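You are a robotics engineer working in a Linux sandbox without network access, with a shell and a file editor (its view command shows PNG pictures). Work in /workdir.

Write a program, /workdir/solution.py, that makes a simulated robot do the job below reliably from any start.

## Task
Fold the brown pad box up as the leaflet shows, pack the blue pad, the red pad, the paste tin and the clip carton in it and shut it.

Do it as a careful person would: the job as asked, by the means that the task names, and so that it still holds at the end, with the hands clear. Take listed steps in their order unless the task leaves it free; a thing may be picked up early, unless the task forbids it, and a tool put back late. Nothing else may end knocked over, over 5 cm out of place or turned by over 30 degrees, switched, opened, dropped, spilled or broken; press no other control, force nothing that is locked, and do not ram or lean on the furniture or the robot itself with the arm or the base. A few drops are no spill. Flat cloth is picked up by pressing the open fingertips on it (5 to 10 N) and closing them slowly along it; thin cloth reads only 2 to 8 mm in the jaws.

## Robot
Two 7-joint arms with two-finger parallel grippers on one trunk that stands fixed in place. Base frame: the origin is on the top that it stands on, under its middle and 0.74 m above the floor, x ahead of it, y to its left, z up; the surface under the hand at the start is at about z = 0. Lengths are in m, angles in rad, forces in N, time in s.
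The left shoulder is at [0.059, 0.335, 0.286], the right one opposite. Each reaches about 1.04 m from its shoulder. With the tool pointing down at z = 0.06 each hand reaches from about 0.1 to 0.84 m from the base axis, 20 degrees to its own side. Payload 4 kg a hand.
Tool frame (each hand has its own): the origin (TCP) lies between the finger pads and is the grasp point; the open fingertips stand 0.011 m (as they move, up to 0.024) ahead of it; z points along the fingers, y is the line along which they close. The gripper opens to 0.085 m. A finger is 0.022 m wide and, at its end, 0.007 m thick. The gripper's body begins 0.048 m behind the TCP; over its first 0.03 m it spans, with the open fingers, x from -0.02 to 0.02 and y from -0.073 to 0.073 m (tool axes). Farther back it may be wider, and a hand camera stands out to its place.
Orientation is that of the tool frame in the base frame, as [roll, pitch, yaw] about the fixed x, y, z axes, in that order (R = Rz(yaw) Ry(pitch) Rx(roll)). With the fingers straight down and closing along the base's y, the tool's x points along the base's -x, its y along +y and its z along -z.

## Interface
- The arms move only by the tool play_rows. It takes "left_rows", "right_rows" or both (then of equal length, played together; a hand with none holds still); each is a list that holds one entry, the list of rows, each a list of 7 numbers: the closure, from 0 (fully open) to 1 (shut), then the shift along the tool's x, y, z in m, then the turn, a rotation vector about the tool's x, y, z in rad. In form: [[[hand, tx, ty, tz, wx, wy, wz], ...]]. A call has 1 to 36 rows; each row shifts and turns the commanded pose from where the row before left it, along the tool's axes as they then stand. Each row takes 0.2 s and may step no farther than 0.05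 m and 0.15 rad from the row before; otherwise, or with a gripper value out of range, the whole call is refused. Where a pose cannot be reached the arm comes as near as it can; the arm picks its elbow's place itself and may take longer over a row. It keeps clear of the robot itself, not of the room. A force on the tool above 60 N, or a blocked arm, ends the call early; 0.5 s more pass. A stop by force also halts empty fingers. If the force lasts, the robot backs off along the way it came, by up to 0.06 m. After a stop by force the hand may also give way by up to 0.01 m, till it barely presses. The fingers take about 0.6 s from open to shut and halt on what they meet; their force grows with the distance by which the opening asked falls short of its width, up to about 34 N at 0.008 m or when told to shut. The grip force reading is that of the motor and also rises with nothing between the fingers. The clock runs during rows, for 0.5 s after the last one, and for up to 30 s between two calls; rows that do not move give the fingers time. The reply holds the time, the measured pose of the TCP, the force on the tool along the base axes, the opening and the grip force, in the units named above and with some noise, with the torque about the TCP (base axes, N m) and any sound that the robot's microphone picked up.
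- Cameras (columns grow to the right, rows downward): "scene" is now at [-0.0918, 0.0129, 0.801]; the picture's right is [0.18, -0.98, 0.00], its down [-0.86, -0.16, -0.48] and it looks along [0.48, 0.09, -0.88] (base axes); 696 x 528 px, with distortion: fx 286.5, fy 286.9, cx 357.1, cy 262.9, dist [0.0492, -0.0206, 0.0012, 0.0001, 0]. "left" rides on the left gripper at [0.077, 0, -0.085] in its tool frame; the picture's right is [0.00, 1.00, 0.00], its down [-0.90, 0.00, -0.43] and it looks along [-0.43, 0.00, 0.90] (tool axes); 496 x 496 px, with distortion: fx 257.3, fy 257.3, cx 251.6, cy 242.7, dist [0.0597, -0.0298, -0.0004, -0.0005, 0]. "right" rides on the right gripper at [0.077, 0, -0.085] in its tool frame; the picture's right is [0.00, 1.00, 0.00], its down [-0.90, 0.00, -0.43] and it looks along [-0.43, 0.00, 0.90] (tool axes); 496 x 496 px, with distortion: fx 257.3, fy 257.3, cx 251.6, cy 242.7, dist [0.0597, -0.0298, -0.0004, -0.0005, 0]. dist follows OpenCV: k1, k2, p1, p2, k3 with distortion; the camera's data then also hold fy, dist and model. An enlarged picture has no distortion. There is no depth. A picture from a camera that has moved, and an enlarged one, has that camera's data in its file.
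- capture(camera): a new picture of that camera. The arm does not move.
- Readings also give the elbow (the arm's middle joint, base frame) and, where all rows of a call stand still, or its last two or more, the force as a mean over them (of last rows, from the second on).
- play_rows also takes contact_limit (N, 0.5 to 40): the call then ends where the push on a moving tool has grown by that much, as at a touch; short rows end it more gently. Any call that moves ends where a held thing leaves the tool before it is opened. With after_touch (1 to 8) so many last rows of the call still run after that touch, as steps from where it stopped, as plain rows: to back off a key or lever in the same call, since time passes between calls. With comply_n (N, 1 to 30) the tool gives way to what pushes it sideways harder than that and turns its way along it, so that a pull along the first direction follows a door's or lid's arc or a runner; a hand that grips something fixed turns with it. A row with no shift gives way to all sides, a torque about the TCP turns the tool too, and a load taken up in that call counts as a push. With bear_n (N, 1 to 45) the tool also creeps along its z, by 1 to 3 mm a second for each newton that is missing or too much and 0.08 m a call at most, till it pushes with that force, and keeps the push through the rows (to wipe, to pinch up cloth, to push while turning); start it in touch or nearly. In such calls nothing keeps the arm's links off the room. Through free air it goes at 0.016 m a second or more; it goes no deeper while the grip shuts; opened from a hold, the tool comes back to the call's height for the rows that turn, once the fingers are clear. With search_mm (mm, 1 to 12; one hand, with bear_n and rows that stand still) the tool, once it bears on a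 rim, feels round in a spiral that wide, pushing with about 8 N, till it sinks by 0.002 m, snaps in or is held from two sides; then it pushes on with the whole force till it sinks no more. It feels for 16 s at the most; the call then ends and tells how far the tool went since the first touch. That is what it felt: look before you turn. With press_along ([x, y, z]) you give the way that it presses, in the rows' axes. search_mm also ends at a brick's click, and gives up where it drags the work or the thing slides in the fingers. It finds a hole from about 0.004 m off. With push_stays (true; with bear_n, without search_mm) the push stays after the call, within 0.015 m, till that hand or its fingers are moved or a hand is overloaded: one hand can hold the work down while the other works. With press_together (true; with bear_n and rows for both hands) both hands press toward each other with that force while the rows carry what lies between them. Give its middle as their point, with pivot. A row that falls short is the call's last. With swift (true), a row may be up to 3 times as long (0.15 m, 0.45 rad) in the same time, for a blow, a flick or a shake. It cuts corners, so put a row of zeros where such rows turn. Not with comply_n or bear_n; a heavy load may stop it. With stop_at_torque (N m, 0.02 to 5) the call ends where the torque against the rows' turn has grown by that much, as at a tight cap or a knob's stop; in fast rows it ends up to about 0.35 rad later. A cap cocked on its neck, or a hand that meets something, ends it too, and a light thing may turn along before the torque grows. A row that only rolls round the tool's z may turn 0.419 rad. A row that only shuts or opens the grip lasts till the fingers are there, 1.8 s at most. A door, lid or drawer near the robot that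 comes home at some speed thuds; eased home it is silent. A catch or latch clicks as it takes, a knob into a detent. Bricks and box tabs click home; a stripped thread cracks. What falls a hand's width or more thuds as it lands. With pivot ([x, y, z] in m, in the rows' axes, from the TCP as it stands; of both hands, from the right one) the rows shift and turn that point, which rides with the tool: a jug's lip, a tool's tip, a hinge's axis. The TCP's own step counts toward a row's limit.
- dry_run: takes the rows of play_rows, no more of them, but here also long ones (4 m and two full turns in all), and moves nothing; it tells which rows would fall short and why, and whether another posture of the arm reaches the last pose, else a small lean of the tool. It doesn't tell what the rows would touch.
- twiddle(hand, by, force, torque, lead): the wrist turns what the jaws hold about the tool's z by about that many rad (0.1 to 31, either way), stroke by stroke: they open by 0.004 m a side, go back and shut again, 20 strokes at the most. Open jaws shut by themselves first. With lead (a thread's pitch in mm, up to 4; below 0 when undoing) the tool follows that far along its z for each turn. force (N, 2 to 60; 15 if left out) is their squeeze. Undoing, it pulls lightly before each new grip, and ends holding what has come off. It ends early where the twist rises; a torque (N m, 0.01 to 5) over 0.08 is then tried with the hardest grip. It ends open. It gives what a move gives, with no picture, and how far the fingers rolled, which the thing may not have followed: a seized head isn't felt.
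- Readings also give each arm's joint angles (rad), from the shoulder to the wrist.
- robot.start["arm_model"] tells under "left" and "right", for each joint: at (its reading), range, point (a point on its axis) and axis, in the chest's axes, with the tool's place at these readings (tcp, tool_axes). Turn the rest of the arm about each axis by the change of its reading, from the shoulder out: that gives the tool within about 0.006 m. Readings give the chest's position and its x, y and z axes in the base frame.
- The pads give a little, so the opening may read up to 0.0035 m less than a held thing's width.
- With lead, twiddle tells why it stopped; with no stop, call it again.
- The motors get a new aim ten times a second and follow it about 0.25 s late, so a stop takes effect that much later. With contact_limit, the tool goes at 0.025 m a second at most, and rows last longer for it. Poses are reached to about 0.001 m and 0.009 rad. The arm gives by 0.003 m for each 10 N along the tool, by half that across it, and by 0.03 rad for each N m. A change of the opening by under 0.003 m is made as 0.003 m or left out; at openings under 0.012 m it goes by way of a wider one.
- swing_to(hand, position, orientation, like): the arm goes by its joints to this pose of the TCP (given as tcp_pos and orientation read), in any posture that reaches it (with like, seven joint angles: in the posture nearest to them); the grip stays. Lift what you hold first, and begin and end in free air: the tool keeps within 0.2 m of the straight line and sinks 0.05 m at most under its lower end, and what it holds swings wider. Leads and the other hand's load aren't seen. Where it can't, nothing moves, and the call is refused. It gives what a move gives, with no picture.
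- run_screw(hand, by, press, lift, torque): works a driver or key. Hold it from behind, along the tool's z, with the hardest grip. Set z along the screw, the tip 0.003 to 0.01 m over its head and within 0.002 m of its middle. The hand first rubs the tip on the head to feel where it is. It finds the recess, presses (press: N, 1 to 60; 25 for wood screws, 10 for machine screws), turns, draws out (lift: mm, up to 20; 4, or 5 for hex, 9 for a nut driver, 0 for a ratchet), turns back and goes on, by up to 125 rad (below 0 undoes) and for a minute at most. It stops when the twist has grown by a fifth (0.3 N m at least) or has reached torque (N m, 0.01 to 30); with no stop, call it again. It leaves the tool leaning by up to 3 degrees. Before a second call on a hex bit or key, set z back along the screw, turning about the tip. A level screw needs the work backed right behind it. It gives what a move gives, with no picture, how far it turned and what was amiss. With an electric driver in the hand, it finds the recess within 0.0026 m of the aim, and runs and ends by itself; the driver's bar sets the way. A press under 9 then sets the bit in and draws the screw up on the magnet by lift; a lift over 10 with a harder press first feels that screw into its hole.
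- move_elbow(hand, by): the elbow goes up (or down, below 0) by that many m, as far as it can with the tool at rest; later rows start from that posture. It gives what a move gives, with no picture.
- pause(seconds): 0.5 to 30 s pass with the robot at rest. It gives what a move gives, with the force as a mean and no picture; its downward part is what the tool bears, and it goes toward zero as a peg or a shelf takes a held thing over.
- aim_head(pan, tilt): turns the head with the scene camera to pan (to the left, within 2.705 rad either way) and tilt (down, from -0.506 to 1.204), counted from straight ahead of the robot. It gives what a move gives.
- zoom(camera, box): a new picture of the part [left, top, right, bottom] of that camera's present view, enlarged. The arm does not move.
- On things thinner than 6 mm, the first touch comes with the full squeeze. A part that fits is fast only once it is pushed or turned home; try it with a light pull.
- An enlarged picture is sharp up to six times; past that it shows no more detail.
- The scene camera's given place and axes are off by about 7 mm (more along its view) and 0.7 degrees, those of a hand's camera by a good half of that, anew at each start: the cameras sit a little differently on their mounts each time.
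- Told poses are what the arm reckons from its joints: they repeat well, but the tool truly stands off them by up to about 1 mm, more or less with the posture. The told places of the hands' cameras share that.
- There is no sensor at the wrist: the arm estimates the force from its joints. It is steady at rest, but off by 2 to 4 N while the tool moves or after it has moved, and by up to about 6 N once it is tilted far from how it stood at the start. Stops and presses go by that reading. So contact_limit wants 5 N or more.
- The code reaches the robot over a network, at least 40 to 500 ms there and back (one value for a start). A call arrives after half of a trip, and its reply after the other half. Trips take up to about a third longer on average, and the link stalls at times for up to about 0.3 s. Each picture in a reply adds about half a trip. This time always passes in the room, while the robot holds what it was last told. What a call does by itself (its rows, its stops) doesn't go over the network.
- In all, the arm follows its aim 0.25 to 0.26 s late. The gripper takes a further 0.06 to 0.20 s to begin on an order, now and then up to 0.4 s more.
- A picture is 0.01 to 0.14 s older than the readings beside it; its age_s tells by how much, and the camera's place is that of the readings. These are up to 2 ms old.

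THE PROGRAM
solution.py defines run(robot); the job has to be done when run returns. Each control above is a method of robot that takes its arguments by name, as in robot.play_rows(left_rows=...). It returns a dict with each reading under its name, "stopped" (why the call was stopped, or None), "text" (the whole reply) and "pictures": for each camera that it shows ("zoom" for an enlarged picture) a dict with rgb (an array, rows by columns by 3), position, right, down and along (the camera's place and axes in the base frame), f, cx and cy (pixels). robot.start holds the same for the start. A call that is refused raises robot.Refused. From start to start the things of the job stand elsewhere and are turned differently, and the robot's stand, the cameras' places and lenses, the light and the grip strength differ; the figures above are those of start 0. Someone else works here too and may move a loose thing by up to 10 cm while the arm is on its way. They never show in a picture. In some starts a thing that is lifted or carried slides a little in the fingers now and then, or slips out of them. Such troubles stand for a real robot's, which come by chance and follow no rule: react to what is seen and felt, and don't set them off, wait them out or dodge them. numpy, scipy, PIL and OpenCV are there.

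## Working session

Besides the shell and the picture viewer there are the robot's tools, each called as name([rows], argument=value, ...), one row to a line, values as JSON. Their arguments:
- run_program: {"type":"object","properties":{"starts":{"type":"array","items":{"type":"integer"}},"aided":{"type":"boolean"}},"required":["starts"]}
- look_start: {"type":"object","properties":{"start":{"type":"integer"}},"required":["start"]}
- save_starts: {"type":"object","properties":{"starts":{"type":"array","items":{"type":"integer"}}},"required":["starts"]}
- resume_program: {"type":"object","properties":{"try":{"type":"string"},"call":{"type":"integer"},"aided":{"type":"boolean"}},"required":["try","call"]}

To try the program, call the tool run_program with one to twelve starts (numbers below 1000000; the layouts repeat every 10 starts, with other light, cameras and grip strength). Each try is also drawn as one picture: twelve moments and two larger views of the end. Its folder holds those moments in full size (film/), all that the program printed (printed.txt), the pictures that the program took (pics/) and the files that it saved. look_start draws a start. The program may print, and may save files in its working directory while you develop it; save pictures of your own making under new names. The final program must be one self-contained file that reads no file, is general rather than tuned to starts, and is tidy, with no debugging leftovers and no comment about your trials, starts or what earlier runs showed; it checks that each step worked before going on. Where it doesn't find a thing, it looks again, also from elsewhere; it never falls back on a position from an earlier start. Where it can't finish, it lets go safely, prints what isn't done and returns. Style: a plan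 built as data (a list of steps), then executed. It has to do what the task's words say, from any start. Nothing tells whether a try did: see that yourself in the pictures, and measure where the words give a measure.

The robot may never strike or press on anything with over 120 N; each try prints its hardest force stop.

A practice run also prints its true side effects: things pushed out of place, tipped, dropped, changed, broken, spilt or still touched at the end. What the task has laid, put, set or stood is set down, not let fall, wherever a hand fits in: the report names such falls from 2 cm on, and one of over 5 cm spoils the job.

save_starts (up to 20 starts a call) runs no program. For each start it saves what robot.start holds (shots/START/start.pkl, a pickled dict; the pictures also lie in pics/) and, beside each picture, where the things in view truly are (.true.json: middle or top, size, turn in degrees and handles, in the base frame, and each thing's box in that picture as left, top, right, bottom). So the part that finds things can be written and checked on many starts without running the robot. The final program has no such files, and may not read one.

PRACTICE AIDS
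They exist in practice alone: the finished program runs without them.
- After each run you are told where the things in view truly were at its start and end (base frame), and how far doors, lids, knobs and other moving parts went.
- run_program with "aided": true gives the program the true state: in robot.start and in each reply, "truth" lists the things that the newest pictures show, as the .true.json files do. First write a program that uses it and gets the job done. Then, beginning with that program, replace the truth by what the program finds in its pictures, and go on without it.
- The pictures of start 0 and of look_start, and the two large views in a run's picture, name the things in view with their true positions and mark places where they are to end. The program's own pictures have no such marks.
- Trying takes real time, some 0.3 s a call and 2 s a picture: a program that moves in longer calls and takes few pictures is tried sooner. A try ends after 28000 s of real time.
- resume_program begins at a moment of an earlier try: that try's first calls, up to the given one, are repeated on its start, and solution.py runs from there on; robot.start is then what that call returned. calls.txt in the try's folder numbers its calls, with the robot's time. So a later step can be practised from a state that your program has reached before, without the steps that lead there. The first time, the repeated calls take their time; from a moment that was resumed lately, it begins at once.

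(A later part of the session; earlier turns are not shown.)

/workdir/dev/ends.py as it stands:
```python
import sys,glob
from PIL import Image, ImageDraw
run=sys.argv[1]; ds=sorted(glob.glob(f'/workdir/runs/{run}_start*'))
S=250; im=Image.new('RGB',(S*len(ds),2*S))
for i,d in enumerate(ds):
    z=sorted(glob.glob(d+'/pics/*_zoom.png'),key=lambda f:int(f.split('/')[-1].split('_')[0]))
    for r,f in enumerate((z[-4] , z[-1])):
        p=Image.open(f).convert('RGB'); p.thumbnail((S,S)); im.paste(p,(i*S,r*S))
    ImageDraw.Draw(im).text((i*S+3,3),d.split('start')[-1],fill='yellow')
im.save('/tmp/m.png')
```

View /tmp/m.png

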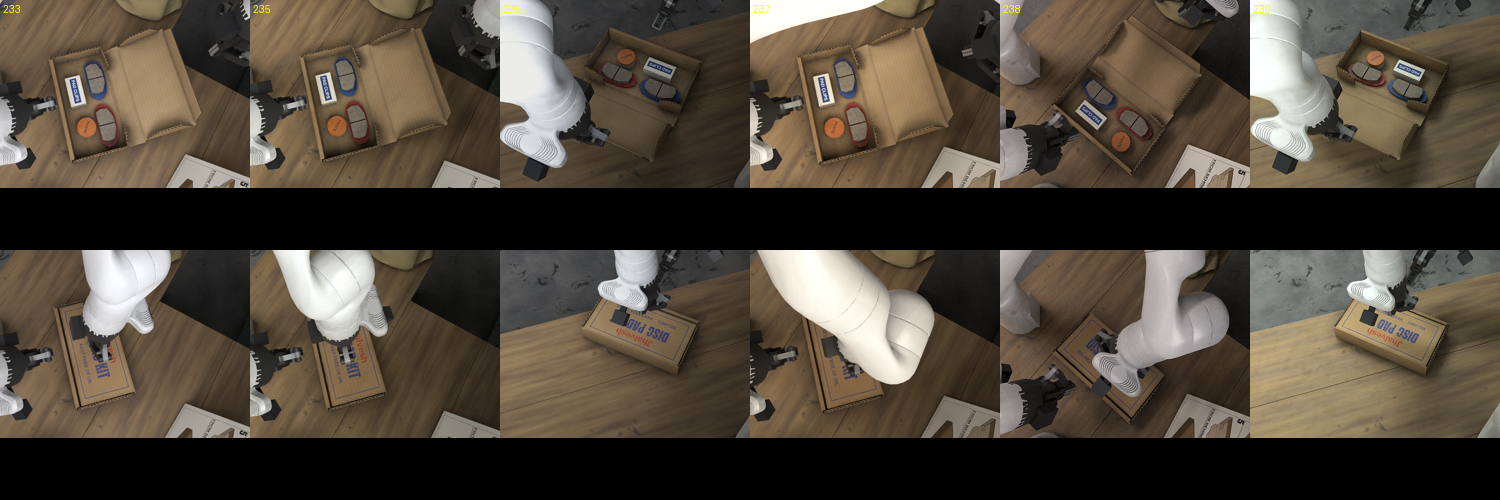

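run_program(starts=[231,232,234,240,245])

```text
start 231: the program ran to its end; ended at 1209 s after 699 calls; force stops 0; side effects: none; picture: runs/103_start231/film.png
truly, at the start (base frame, m): brown pad box middle [0.333, -0.024, 0.002], turned 72.0 degrees; blue pad middle [0.421, 0.281, 0.021], turned 91.0 degrees; brown pad box inside top [0.332, -0.023, 0.003], turned 72.0 degrees; red pad middle [0.344, 0.282, 0.021], turned 86.0 degrees; paste tin middle [0.265, 0.282, 0.023], turned 97.0 degrees; clip carton middle [0.19, 0.283, 0.023], turned 93.0 degrees; brown pad box right side middle [0.376, 0.11, 0.002], turned to 0.0 degrees (shut 90.0, open 0.0); brown pad box front wall middle [0.415, -0.05, 0.002], turned to -0.0 degrees (shut 90.0, open 0.0); brown pad box right front ear middle [0.46, 0.083, 0.002], turned to -0.0 degrees (shut 90.0, open 0.0); brown pad box wall top middle [0.439, -0.057, 0.002], turned to -0.0 degrees (shut 90.0, open 0.0); brown pad box back wall middle [0.252, 0.002, 0.002], turned to -0.0 degrees (shut 90.0, open 0.0); brown pad box right back ear middle [0.295, 0.136, 0.002], turned to 0.0 degrees (shut 90.0, open 0.0); brown pad box inner wall middle [0.462, -0.065, 0.002], turned to -0.0 degrees (shut 90.0, open 0.0); brown pad box lid middle [0.175, 0.027, 0.002], turned to -0.0 degrees (shut 90.0, open 0.0); brown pad box right lid wing middle [0.212, 0.152, 0.002], turned to 0.0 degrees (shut 90.0, open 0.0); brown pad box left side middle [0.291, -0.158, 0.002], turned to 0.0 degrees (shut 90.0, open 0.0)
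truly, at the end (base frame, m): brown pad box middle [0.389, -0.174, 0.002], turned 48.0 degrees; brown pad box inside top [0.388, -0.173, 0.003], turned 48.0 degrees; brown pad box wall top middle [0.434, -0.215, 0.045], turned to 81.6 degrees (shut 90.0, open 0.0); brown pad box left front ear middle [0.373, -0.283, 0.023], turned to 89.5 degrees (shut 90.0, open 0.0); brown pad box lid flap middle [0.428, -0.209, 0.03], turned to 87.6 degrees (shut 90.0, open 0.0); brown pad box front wall middle [0.437, -0.217, 0.023], turned to 89.4 degrees (shut 90.0, open 0.0); brown pad box inner wall middle [0.432, -0.212, 0.025], turned to 97.4 degrees (shut 90.0, open 0.0); brown pad box lid middle [0.384, -0.169, 0.046], turned to 91.5 degrees (shut 90.0, open 0.0); brown pad box left lid wing middle [0.311, -0.255, 0.03], turned to 96.8 degrees (shut 90.0, open 0.0); brown pad box left side middle [0.309, -0.262, 0.023], turned to 89.9 degrees (shut 90.0, open 0.0); pad box leaflet middle [-0.176, 0.002, 0.133], turned 89.0 degrees; brown pad box left back ear middle [0.28, -0.203, 0.023], turned to 89.3 degrees (shut 90.0, open 0.0); pad kit board middle [0.305, 0.282, 0.006], turned 89.0 degrees; brown pad box back wall middle [0.341, -0.13, 0.023], turned to 86.9 degrees (shut 90.0, open 0.0); brown pad box right lid wing middle [0.462, -0.088, 0.03], turned to 97.2 degrees (shut 90.0, open 0.0); brown pad box right side middle [0.469, -0.085, 0.023], turned to 88.9 degrees (shut 90.0, open 0.0)
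truly, parts that move: brown pad box right side turns from 90 (shut) to 0 (open) degrees: 0 at the start, 0 to 149.3 on the way, 88.9 at the end; brown pad box front wall turns from 90 (shut) to 0 (open) degrees: -0 at the start, -0.1 to 93.8 on the way, 89.4 at the end; brown pad box right front ear turns from 90 (shut) to 0 (open) degrees: -0 at the start, -36.5 to 154.4 on the way, 89.5 at the end; brown pad box wall top turns from 90 (shut) to 0 (open) degrees: -0 at the start, -0.1 to 122.2 on the way, 81.6 at the end; brown pad box back wall turns from 90 (shut) to 0 (open) degrees: -0 at the start, -0.2 to 90.6 on the way, 86.9 at the end; brown pad box right back ear turns from 90 (shut) to 0 (open) degrees: 0 at the start, -36.5 to 161.2 on the way, 89.4 at the end; brown pad box inner wall turns from 90 (shut) to 0 (open) degrees: -0 at the start, -7.7 to 108.6 on the way, 97.4 at the end; brown pad box lid turns from 90 (shut) to 0 (open) degrees: -0 at the start, -2.2 to 91.5 on the way, 91.5 at the end
Done: fold the left side up
Done: fold the right side up
Done: turn the left front ear in
Done: turn the right front ear in
Done: turn the left back ear in
Done: turn the right back ear in
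Done: crease the top of the front wall
Done: raise the front wall
Done: roll it over the ears till its tabs sit in the slots
Done: fold the left wing of the lid up
Done: fold the right wing of the lid up
Done: fold the tuck of the lid up
Done: raise the back wall
Done: pack the blue pad
Done: pack the red pad
  the paste tin is not between the fingers
Done: pack the paste tin
Done: pack the clip carton
Done: shut the lid

start 232: the program ran to its end; ended at 1197 s after 710 calls; force stops 0; side effects: none; picture: runs/103_start232/film.png
truly, at the start (base frame, m): brown pad box middle [0.294, -0.037, 0.002], turned 79.0 degrees; blue pad middle [0.418, 0.28, 0.021], turned 90.0 degrees; brown pad box inside top [0.293, -0.037, 0.003], turned 79.0 degrees; red pad middle [0.341, 0.283, 0.021], turned 85.0 degrees; paste tin middle [0.261, 0.285, 0.023], turned 96.0 degrees; clip carton middle [0.186, 0.288, 0.023], turned 92.0 degrees; brown pad box right front ear middle [0.407, 0.085, 0.002], turned to -0.0 degrees (shut 90.0, open 0.0); brown pad box front wall middle [0.379, -0.053, 0.002], turned to -0.0 degrees (shut 90.0, open 0.0); brown pad box wall top middle [0.403, -0.058, 0.002], turned to -0.0 degrees (shut 90.0, open 0.0); brown pad box right side middle [0.32, 0.101, 0.002], turned to 0.0 degrees (shut 90.0, open 0.0); brown pad box inner wall middle [0.427, -0.062, 0.002], turned to -0.0 degrees (shut 90.0, open 0.0); brown pad box right back ear middle [0.237, 0.117, 0.002], turned to 0.0 degrees (shut 90.0, open 0.0); brown pad box back wall middle [0.21, -0.021, 0.002], turned to -0.0 degrees (shut 90.0, open 0.0); brown pad box left front ear middle [0.355, -0.191, 0.002], turned to -0.0 degrees (shut 90.0, open 0.0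); brown pad box left side middle [0.268, -0.175, 0.002], turned to 0.0 degrees (shut 90.0, open 0.0); brown pad box right lid wing middle [0.152, 0.122, 0.002], turned to 0.0 degrees (shut 90.0, open 0.0)
truly, at the end (base frame, m): brown pad box middle [0.35, -0.199, 0.002], turned 31.0 degrees; brown pad box inside top [0.349, -0.198, 0.003], turned 31.0 degrees; brown pad box wall top middle [0.381, -0.251, 0.045], turned to 81.1 degrees (shut 90.0, open 0.0); brown pad box lid flap middle [0.377, -0.244, 0.029], turned to 87.0 degrees (shut 90.0, open 0.0); brown pad box front wall middle [0.383, -0.254, 0.023], turned to 89.4 degrees (shut 90.0, open 0.0); brown pad box inner wall middle [0.379, -0.248, 0.025], turned to 97.8 degrees (shut 90.0, open 0.0); brown pad box lid middle [0.346, -0.193, 0.045], turned to 92.3 degrees (shut 90.0, open 0.0); brown pad box right lid wing middle [0.444, -0.137, 0.029], turned to 96.9 degrees (shut 90.0, open 0.0); brown pad box left lid wing middle [0.251, -0.253, 0.029], turned to 96.8 degrees (shut 90.0, open 0.0); brown pad box back wall middle [0.316, -0.143, 0.023], turned to 87.0 degrees (shut 90.0, open 0.0); brown pad box right side middle [0.452, -0.138, 0.023], turned to 89.2 degrees (shut 90.0, open 0.0); brown pad box left side middle [0.248, -0.26, 0.023], turned to 89.1 degrees (shut 90.0, open 0.0); brown pad box left back ear middle [0.237, -0.196, 0.023], turned to 89.3 degrees (shut 90.0, open 0.0); pad kit board middle [0.301, 0.284, 0.006], turned 88.0 degrees
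truly, parts that move: brown pad box right front ear turns from 90 (shut) to 0 (open) degrees: -0 at the start, -43.8 to 152 on the way, 89.5 at the end; brown pad box front wall turns from 90 (shut) to 0 (open) degrees: -0 at the start, -0.1 to 92.4 on the way, 89.4 at the end; brown pad box wall top turns from 90 (shut) to 0 (open) degrees: -0 at the start, -0.1 to 122.4 on the way, 81.1 at the end; brown pad box right side turns from 90 (shut) to 0 (open) degrees: 0 at the start, 0 to 151.2 on the way, 89.2 at the end; brown pad box inner wall turns from 90 (shut) to 0 (open) degrees: -0 at the start, -7.1 to 108.7 on the way, 97.8 at the end; brown pad box right back ear turns from 90 (shut) to 0 (open) degrees: 0 at the start, -43.8 to 160.9 on the way, 89.3 at the end; brown pad box back wall turns from 90 (shut) to 0 (open) degrees: -0 at the start, -0.2 to 90.6 on the way, 87 at the end; brown pad box left front ear turns from 90 (shut) to 0 (open) degrees: -0 at the start, -44.5 to 148.2 on the way, 89.5 at the end
Done: fold the left side up
Done: fold the right side up
Done: turn the left front ear in
Done: turn the right front ear in
Done: turn the left back ear in
Done: turn the right back ear in
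Done: crease the top of the front wall
Done: raise the front wall
Done: roll it over the ears till its tabs sit in the slots
Done: fold the left wing of the lid up
Done: fold the right wing of the lid up
Done: fold the tuck of the lid up
Done: raise the back wall
Done: pack the blue pad
Done: pack the red pad
Done: pack the paste tin
  the clip carton is not between the fingers
Done: pack the clip carton
Done: shut the lid

start 234: the program ran to its end; ended at 1060 s after 664 calls; force stops 0; side effects: none; picture: runs/103_start234/film.png
truly, at the start (base frame, m): brown pad box middle [0.264, -0.018, 0.002], turned 92.0 degrees; blue pad middle [0.43, 0.238, 0.021], turned 89.0 degrees; brown pad box inside top [0.262, -0.018, 0.003], turned 92.0 degrees; red pad middle [0.353, 0.242, 0.021], turned 84.0 degrees; paste tin middle [0.274, 0.246, 0.023], turned 95.0 degrees; clip carton middle [0.199, 0.249, 0.023], turned 91.0 degrees; brown pad box wall top middle [0.374, -0.015, 0.002], turned to -0.0 degrees (shut 90.0, open 0.0); brown pad box inner wall middle [0.399, -0.014, 0.002], turned to -0.0 degrees (shut 90.0, open 0.0); brown pad box front wall middle [0.35, -0.015, 0.002], turned to -0.0 degrees (shut 90.0, open 0.0); brown pad box right front ear middle [0.347, 0.125, 0.002], turned to -0.0 degrees (shut 90.0, open 0.0); brown pad box right side middle [0.259, 0.122, 0.002], turned to 0.0 degrees (shut 90.0, open 0.0); brown pad box left front ear middle [0.356, -0.156, 0.002], turned to -0.0 degrees (shut 90.0, open 0.0); brown pad box back wall middle [0.178, -0.021, 0.002], turned to -0.0 degrees (shut 90.0, open 0.0); brown pad box left side middle [0.268, -0.159, 0.002], turned to 0.0 degrees (shut 90.0, open 0.0);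 brown pad box right back ear middle [0.174, 0.119, 0.002], turned to 0.0 degrees (shut 90.0, open 0.0); pad kit board middle [0.314, 0.244, 0.006], turned 87.0 degrees
truly, at the end (base frame, m): brown pad box middle [0.395, -0.202, 0.002], turned 46.0 degrees; brown pad box inside top [0.394, -0.201, 0.003], turned 46.0 degrees; brown pad box left front ear middle [0.375, -0.311, 0.023], turned to 89.5 degrees (shut 90.0, open 0.0); brown pad box wall top middle [0.439, -0.244, 0.045], turned to 81.2 degrees (shut 90.0, open 0.0); brown pad box left lid wing middle [0.314, -0.281, 0.029], turned to 95.9 degrees (shut 90.0, open 0.0); brown pad box left side middle [0.313, -0.289, 0.023], turned to 89.0 degrees (shut 90.0, open 0.0); brown pad box lid flap middle [0.433, -0.239, 0.028], turned to 86.8 degrees (shut 90.0, open 0.0); brown pad box front wall middle [0.441, -0.247, 0.023], turned to 89.4 degrees (shut 90.0, open 0.0); brown pad box inner wall middle [0.436, -0.242, 0.025], turned to 97.8 degrees (shut 90.0, open 0.0); brown pad box back wall middle [0.347, -0.157, 0.023], turned to 87.0 degrees (shut 90.0, open 0.0); brown pad box lid middle [0.39, -0.197, 0.045], turned to 92.5 degrees (shut 90.0, open 0.0); pad kit board middle [0.314, 0.244, 0.006], turned 87.0 degrees; brown pad box right lid wing middle [0.469, -0.118, 0.029], turned to 96.0 degrees (shut 90.0, open 0.0); brown pad box left back ear middle [0.285, -0.229, 0.023], turned to 89.3 degrees (shut 90.0, open 0.0); brown pad box right side middle [0.477, -0.116, 0.023], turned to 89.1 degrees (shut 90.0, open 0.0); beige shorts middle [0.222, -0.629, 0.036], its own corners (two of the hem, then the upper outer ends) [[0.272, -0.641, 0.001], [0.266, -0.524, 0.001], [0.156, -0.511, 0.004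], [0.134, -0.66, 0.002]], the middle of its top edge [0.202, -0.553, 0.001], 17% lying open
truly, parts that move: brown pad box wall top turns from 90 (shut) to 0 (open) degrees: -0 at the start, -0.1 to 119.7 on the way, 81.2 at the end; brown pad box inner wall turns from 90 (shut) to 0 (open) degrees: -0 at the start, -6 to 107.7 on the way, 97.8 at the end; brown pad box front wall turns from 90 (shut) to 0 (open) degrees: -0 at the start, -0.1 to 91.6 on the way, 89.4 at the end; brown pad box right front ear turns from 90 (shut) to 0 (open) degrees: -0 at the start, -60.1 to 153.1 on the way, 89.5 at the end; brown pad box right side turns from 90 (shut) to 0 (open) degrees: 0 at the start, 0 to 156 on the way, 89.1 at the end; brown pad box left front ear turns from 90 (shut) to 0 (open) degrees: -0 at the start, -59.9 to 147.9 on the way, 89.5 at the end; brown pad box back wall turns from 90 (shut) to 0 (open) degrees: -0 at the start, -0.2 to 90.6 on the way, 87 at the end; brown pad box left side turns from 90 (shut) to 0 (open) degrees: 0 at the start, 0 to 157 on the way, 89 at the end
Done: fold the left side up
Done: fold the right side up
Done: turn the left front ear in
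Done: turn the right front ear in
Done: turn the left back ear in
Done: turn the right back ear in
Done: crease the top of the front wall
Done: raise the front wall
Done: roll it over the ears till its tabs sit in the slots
Done: fold the left wing of the lid up
Done: fold the right wing of the lid up
Done: fold the tuck of the lid up
Done: raise the back wall
Done: pack the blue pad
Done: pack the red pad
Done: pack the paste tin
Done: pack the clip carton
Done: shut the lid

start 240: the program ran to its end; ended at 970 s after 657 calls; force stops 0; side effects: none; picture: runs/103_start240/film.png
truly, at the start (base frame, m): brown pad box middle [0.308, -0.007, 0.002], turned 77.0 degrees; blue pad middle [0.428, 0.268, 0.021], turned 95.0 degrees; brown pad box inside top [0.307, -0.006, 0.003], turned 77.0 degrees; red pad middle [0.351, 0.264, 0.021], turned 90.0 degrees; paste tin middle [0.272, 0.261, 0.023], turned 101.0 degrees; clip carton middle [0.197, 0.257, 0.023], turned 97.0 degrees; brown pad box front wall middle [0.392, -0.026, 0.002], turned to -0.0 degrees (shut 90.0, open 0.0); brown pad box right front ear middle [0.426, 0.11, 0.002], turned to -0.0 degrees (shut 90.0, open 0.0); brown pad box right side middle [0.341, 0.13, 0.002], turned to 0.0 degrees (shut 90.0, open 0.0); brown pad box wall top middle [0.416, -0.032, 0.002], turned to -0.0 degrees (shut 90.0, open 0.0); brown pad box inner wall middle [0.44, -0.038, 0.002], turned to -0.0 degrees (shut 90.0, open 0.0); brown pad box back wall middle [0.225, 0.013, 0.002], turned to -0.0 degrees (shut 90.0, open 0.0); brown pad box right back ear middle [0.258, 0.15, 0.002], turned to 0.0 degrees (shut 90.0, open 0.0); brown pad box left front ear middle [0.362, -0.164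, 0.002], turned to -0.0 degrees (shut 90.0, open 0.0); brown pad box left side middle [0.276, -0.143, 0.002], turned to 0.0 degrees (shut 90.0, open 0.0); pad kit board middle [0.312, 0.262, 0.006], turned 93.0 degrees
truly, at the end (base frame, m): brown pad box middle [0.358, -0.205, 0.002], turned 31.0 degrees; brown pad box inside top [0.357, -0.204, 0.003], turned 31.0 degrees; brown pad box wall top middle [0.389, -0.257, 0.045], turned to 81.2 degrees (shut 90.0, open 0.0); brown pad box lid flap middle [0.385, -0.25, 0.031], turned to 87.8 degrees (shut 90.0, open 0.0); brown pad box front wall middle [0.391, -0.26, 0.023], turned to 89.4 degrees (shut 90.0, open 0.0); brown pad box inner wall middle [0.387, -0.254, 0.025], turned to 97.7 degrees (shut 90.0, open 0.0); brown pad box back wall middle [0.324, -0.149, 0.023], turned to 86.9 degrees (shut 90.0, open 0.0); brown pad box lid middle [0.354, -0.199, 0.046], turned to 91.3 degrees (shut 90.0, open 0.0); brown pad box left lid wing middle [0.259, -0.26, 0.031], turned to 94.9 degrees (shut 90.0, open 0.0); brown pad box left side middle [0.256, -0.267, 0.023], turned to 88.9 degrees (shut 90.0, open 0.0); brown pad box right lid wing middle [0.453, -0.143, 0.031], turned to 95.2 degrees (shut 90.0, open 0.0); pad kit board middle [0.312, 0.262, 0.006], turned 93.0 degrees; brown pad box right side middle [0.46, -0.143, 0.023], turned to 88.9 degrees (shut 90.0, open 0.0); brown pad box left back ear middle [0.245, -0.202, 0.023], turned to 89.3 degrees (shut 90.0, open 0.0); beige shorts middle [0.222, -0.629, 0.036], its own corners (two of the hem, then the upper outer ends) [[0.272, -0.641, 0.001], [0.266, -0.524, 0.001], [0.156, -0.511, 0.004], [0.134, -0.66, 0.002]], the middle of its top edge [0.202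, -0.553, 0.001], 17% lying open
truly, parts that move: brown pad box front wall turns from 90 (shut) to 0 (open) degrees: -0 at the start, -0.1 to 94.2 on the way, 89.4 at the end; brown pad box right front ear turns from 90 (shut) to 0 (open) degrees: -0 at the start, -40.2 to 153.9 on the way, 89.5 at the end; brown pad box right side turns from 90 (shut) to 0 (open) degrees: 0 at the start, 0 to 150.3 on the way, 88.9 at the end; brown pad box wall top turns from 90 (shut) to 0 (open) degrees: -0 at the start, -0.1 to 124.8 on the way, 81.2 at the end; brown pad box inner wall turns from 90 (shut) to 0 (open) degrees: -0 at the start, -7.5 to 108.7 on the way, 97.7 at the end; brown pad box back wall turns from 90 (shut) to 0 (open) degrees: -0 at the start, -0.2 to 90.6 on the way, 86.9 at the end; brown pad box right back ear turns from 90 (shut) to 0 (open) degrees: 0 at the start, -40.1 to 162.7 on the way, 89.2 at the end; brown pad box left front ear turns from 90 (shut) to 0 (open) degrees: -0 at the start, -39.8 to 144.8 on the way, 89.5 at the end
Done: fold the left side up
Done: fold the right side up
Done: turn the left front ear in
Done: turn the right front ear in
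Done: turn the left back ear in
Done: turn the right back ear in
Done: crease the top of the front wall
Done: raise the front wall
Done: roll it over the ears till its tabs sit in the slots
Done: fold the left wing of the lid up
Done: fold the right wing of the lid up
Done: fold the tuck of the lid up
Done: raise the back wall
Done: pack the blue pad
Done: pack the red pad
Done: pack the paste tin
Done: pack the clip carton
Done: shut the lid

start 245: the program ran to its end; ended at 1763 s after 1090 calls; force stops 0; side effects: none; picture: runs/103_start245/film.png
truly, at the start (base frame, m): brown pad box middle [0.047, -0.164, 0.002], turned 45.0 degrees; blue pad middle [0.316, -0.062, 0.021], turned 41.0 degrees; brown pad box inside top [0.046, -0.163, 0.003], turned 45.0 degrees; red pad middle [0.268, -0.002, 0.021], turned 36.0 degrees; paste tin middle [0.218, 0.059, 0.023], turned 47.0 degrees; clip carton middle [0.171, 0.118, 0.023], turned 43.0 degrees; pad kit board middle [0.243, 0.028, 0.006], turned 39.0 degrees; brown pad box right front ear middle [0.209, -0.127, 0.002], turned to -0.0 degrees (shut 90.0, open 0.0); brown pad box inner wall middle [0.143, -0.26, 0.002], turned to -0.0 degrees (shut 90.0, open 0.0); brown pad box wall top middle [0.125, -0.243, 0.002], turned to -0.0 degrees (shut 90.0, open 0.0)
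truly, at the end (base frame, m): brown pad box middle [-0.159, -0.2, 0.002], turned 91.0 degrees; brown pad box inside top [-0.16, -0.2, 0.003], turned 91.0 degrees; beige shorts middle [-0.429, -0.531, 0.036], its own corners (two of the hem, then the upper outer ends) [[-0.403, -0.575, 0.001], [-0.323, -0.488, 0.001], [-0.392, -0.401, 0.004], [-0.513, -0.491, 0.002]], the middle of its top edge [-0.39, -0.464, 0.001], 17% lying open; pad kit board middle [0.243, 0.028, 0.006], turned 39.0 degrees; brown pad box right front ear middle [-0.1, -0.107, 0.023], turned to 89.5 degrees (shut 90.0, open 0.0); brown pad box left lid wing middle [-0.161, -0.313, 0.027], turned to 94.9 degrees (shut 90.0, open 0.0); brown pad box left side middle [-0.156, -0.319, 0.023], turned to 89.3 degrees (shut 90.0, open 0.0); brown pad box wall top middle [-0.098, -0.199, 0.045], turned to 81.0 degrees (shut 90.0, open 0.0); brown pad box front wall middle [-0.094, -0.199, 0.023], turned to 89.4 degrees (shut 90.0, open 0.0); brown pad box inner wall middle [-0.101, -0.199, 0.025], turned to 98.0 degrees (shut 90.0, open 0.0); brown pad box lid flap middle [-0.106, -0.199, 0.025], turned to 85.5 degrees (shut 90.0, open 0.0); brown pad box right side middle [-0.161, -0.081, 0.023], turned to 89.3 degrees (shut 90.0, open 0.0); brown pad box right lid wing middle [-0.166, -0.087, 0.027], turned to 95.4 degrees (shut 90.0, open 0.0); brown pad box lid middle [-0.166, -0.2, 0.043], turned to 94.0 degrees (shut 90.0, open 0.0); brown pad box back wall middle [-0.224, -0.202, 0.023], turned to 87.2 degrees (shut 90.0, open 0.0); brown pad box right back ear middle [-0.222, -0.107, 0.023], turned to 89.6 degrees (shut 90.0, open 0.0)
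truly, parts that move: brown pad box right front ear turns from 90 (shut) to 0 (open) degrees: -0 at the start, -45.8 to 144.7 on the way, 89.5 at the end; brown pad box inner wall turns from 90 (shut) to 0 (open) degrees: -0 at the start, -4.4 to 108.2 on the way, 98 at the end; brown pad box wall top turns from 90 (shut) to 0 (open) degrees: -0 at the start, -0 to 120.5 on the way, 81 at the end; brown pad box right side turns from 90 (shut) to 0 (open) degrees: 0 at the start, 0 to 152.8 on the way, 89.3 at the end; brown pad box front wall turns from 90 (shut) to 0 (open) degrees: -0 at the start, -0.1 to 92.9 on the way, 89.4 at the end; brown pad box right back ear turns from 90 (shut) to 0 (open) degrees: 0 at the start, -52.1 to 162.6 on the way, 89.6 at the end; brown pad box back wall turns from 90 (shut) to 0 (open) degrees: -0 at the start, -0.2 to 90.6 on the way, 87.2 at the end; brown pad box right lid wing turns from 90 (shut) to 0 (open) degrees: 0 at the start, 0 to 172 on the way, 95.4 at the end
  a fingertip caught on the bench
  a fingertip caught on the bench
  a fingertip caught on the bench
  a fingertip caught on the bench
  a fingertip caught on the bench
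Done: fold the left side up
Done: fold the right side up
Done: turn the left front ear in
Done: turn the right front ear in
Done: turn the left back ear in
Done: turn the right back ear in
Done: crease the top of the front wall
Done: raise the front wall
Done: roll it over the ears till its tabs sit in the slots
Done: fold the left wing of the lid up
Done: fold the right wing of the lid up
Done: fold the tuck of the lid up
Done: raise the back wall
Done: pack the blue pad
Done: pack the red pad
Done: pack the paste tin
Done: pack the clip carton
Done: shut the lid
```

```bash
cd /workdir && md5sum solution.py dev/final_v4.py && python3 dev/ends.py 103 && ls -la /tmp/m.png
```

```text
b10884cde9ec75b2773c7f4a8d69ef70  solution.py
b10884cde9ec75b2773c7f4a8d69ef70  dev/final_v4.py
-rw-r--r-- 1 agent agent 644590 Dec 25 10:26 /tmp/m.png
```

View /tmp/m.png

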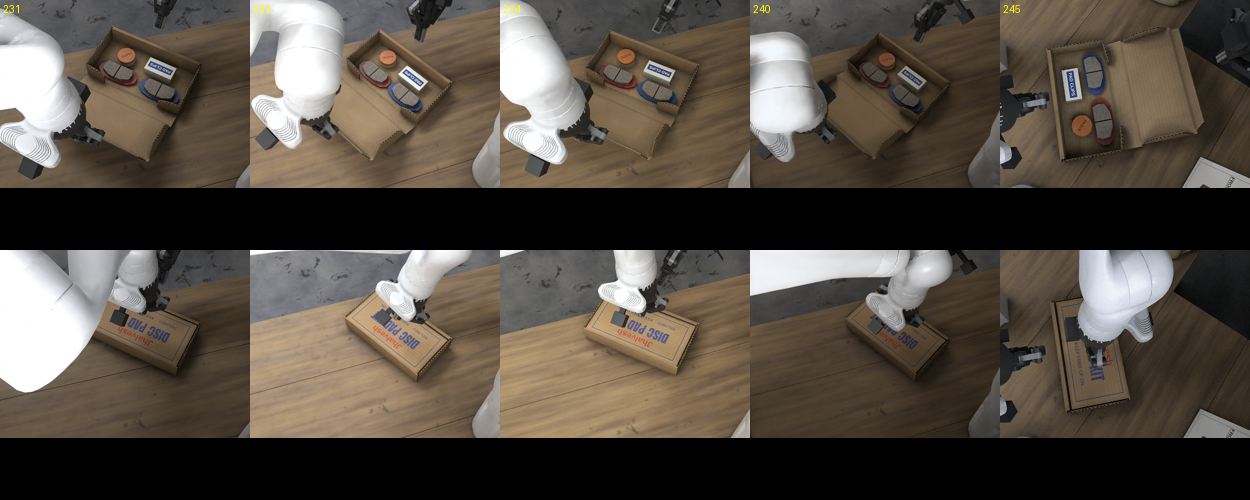

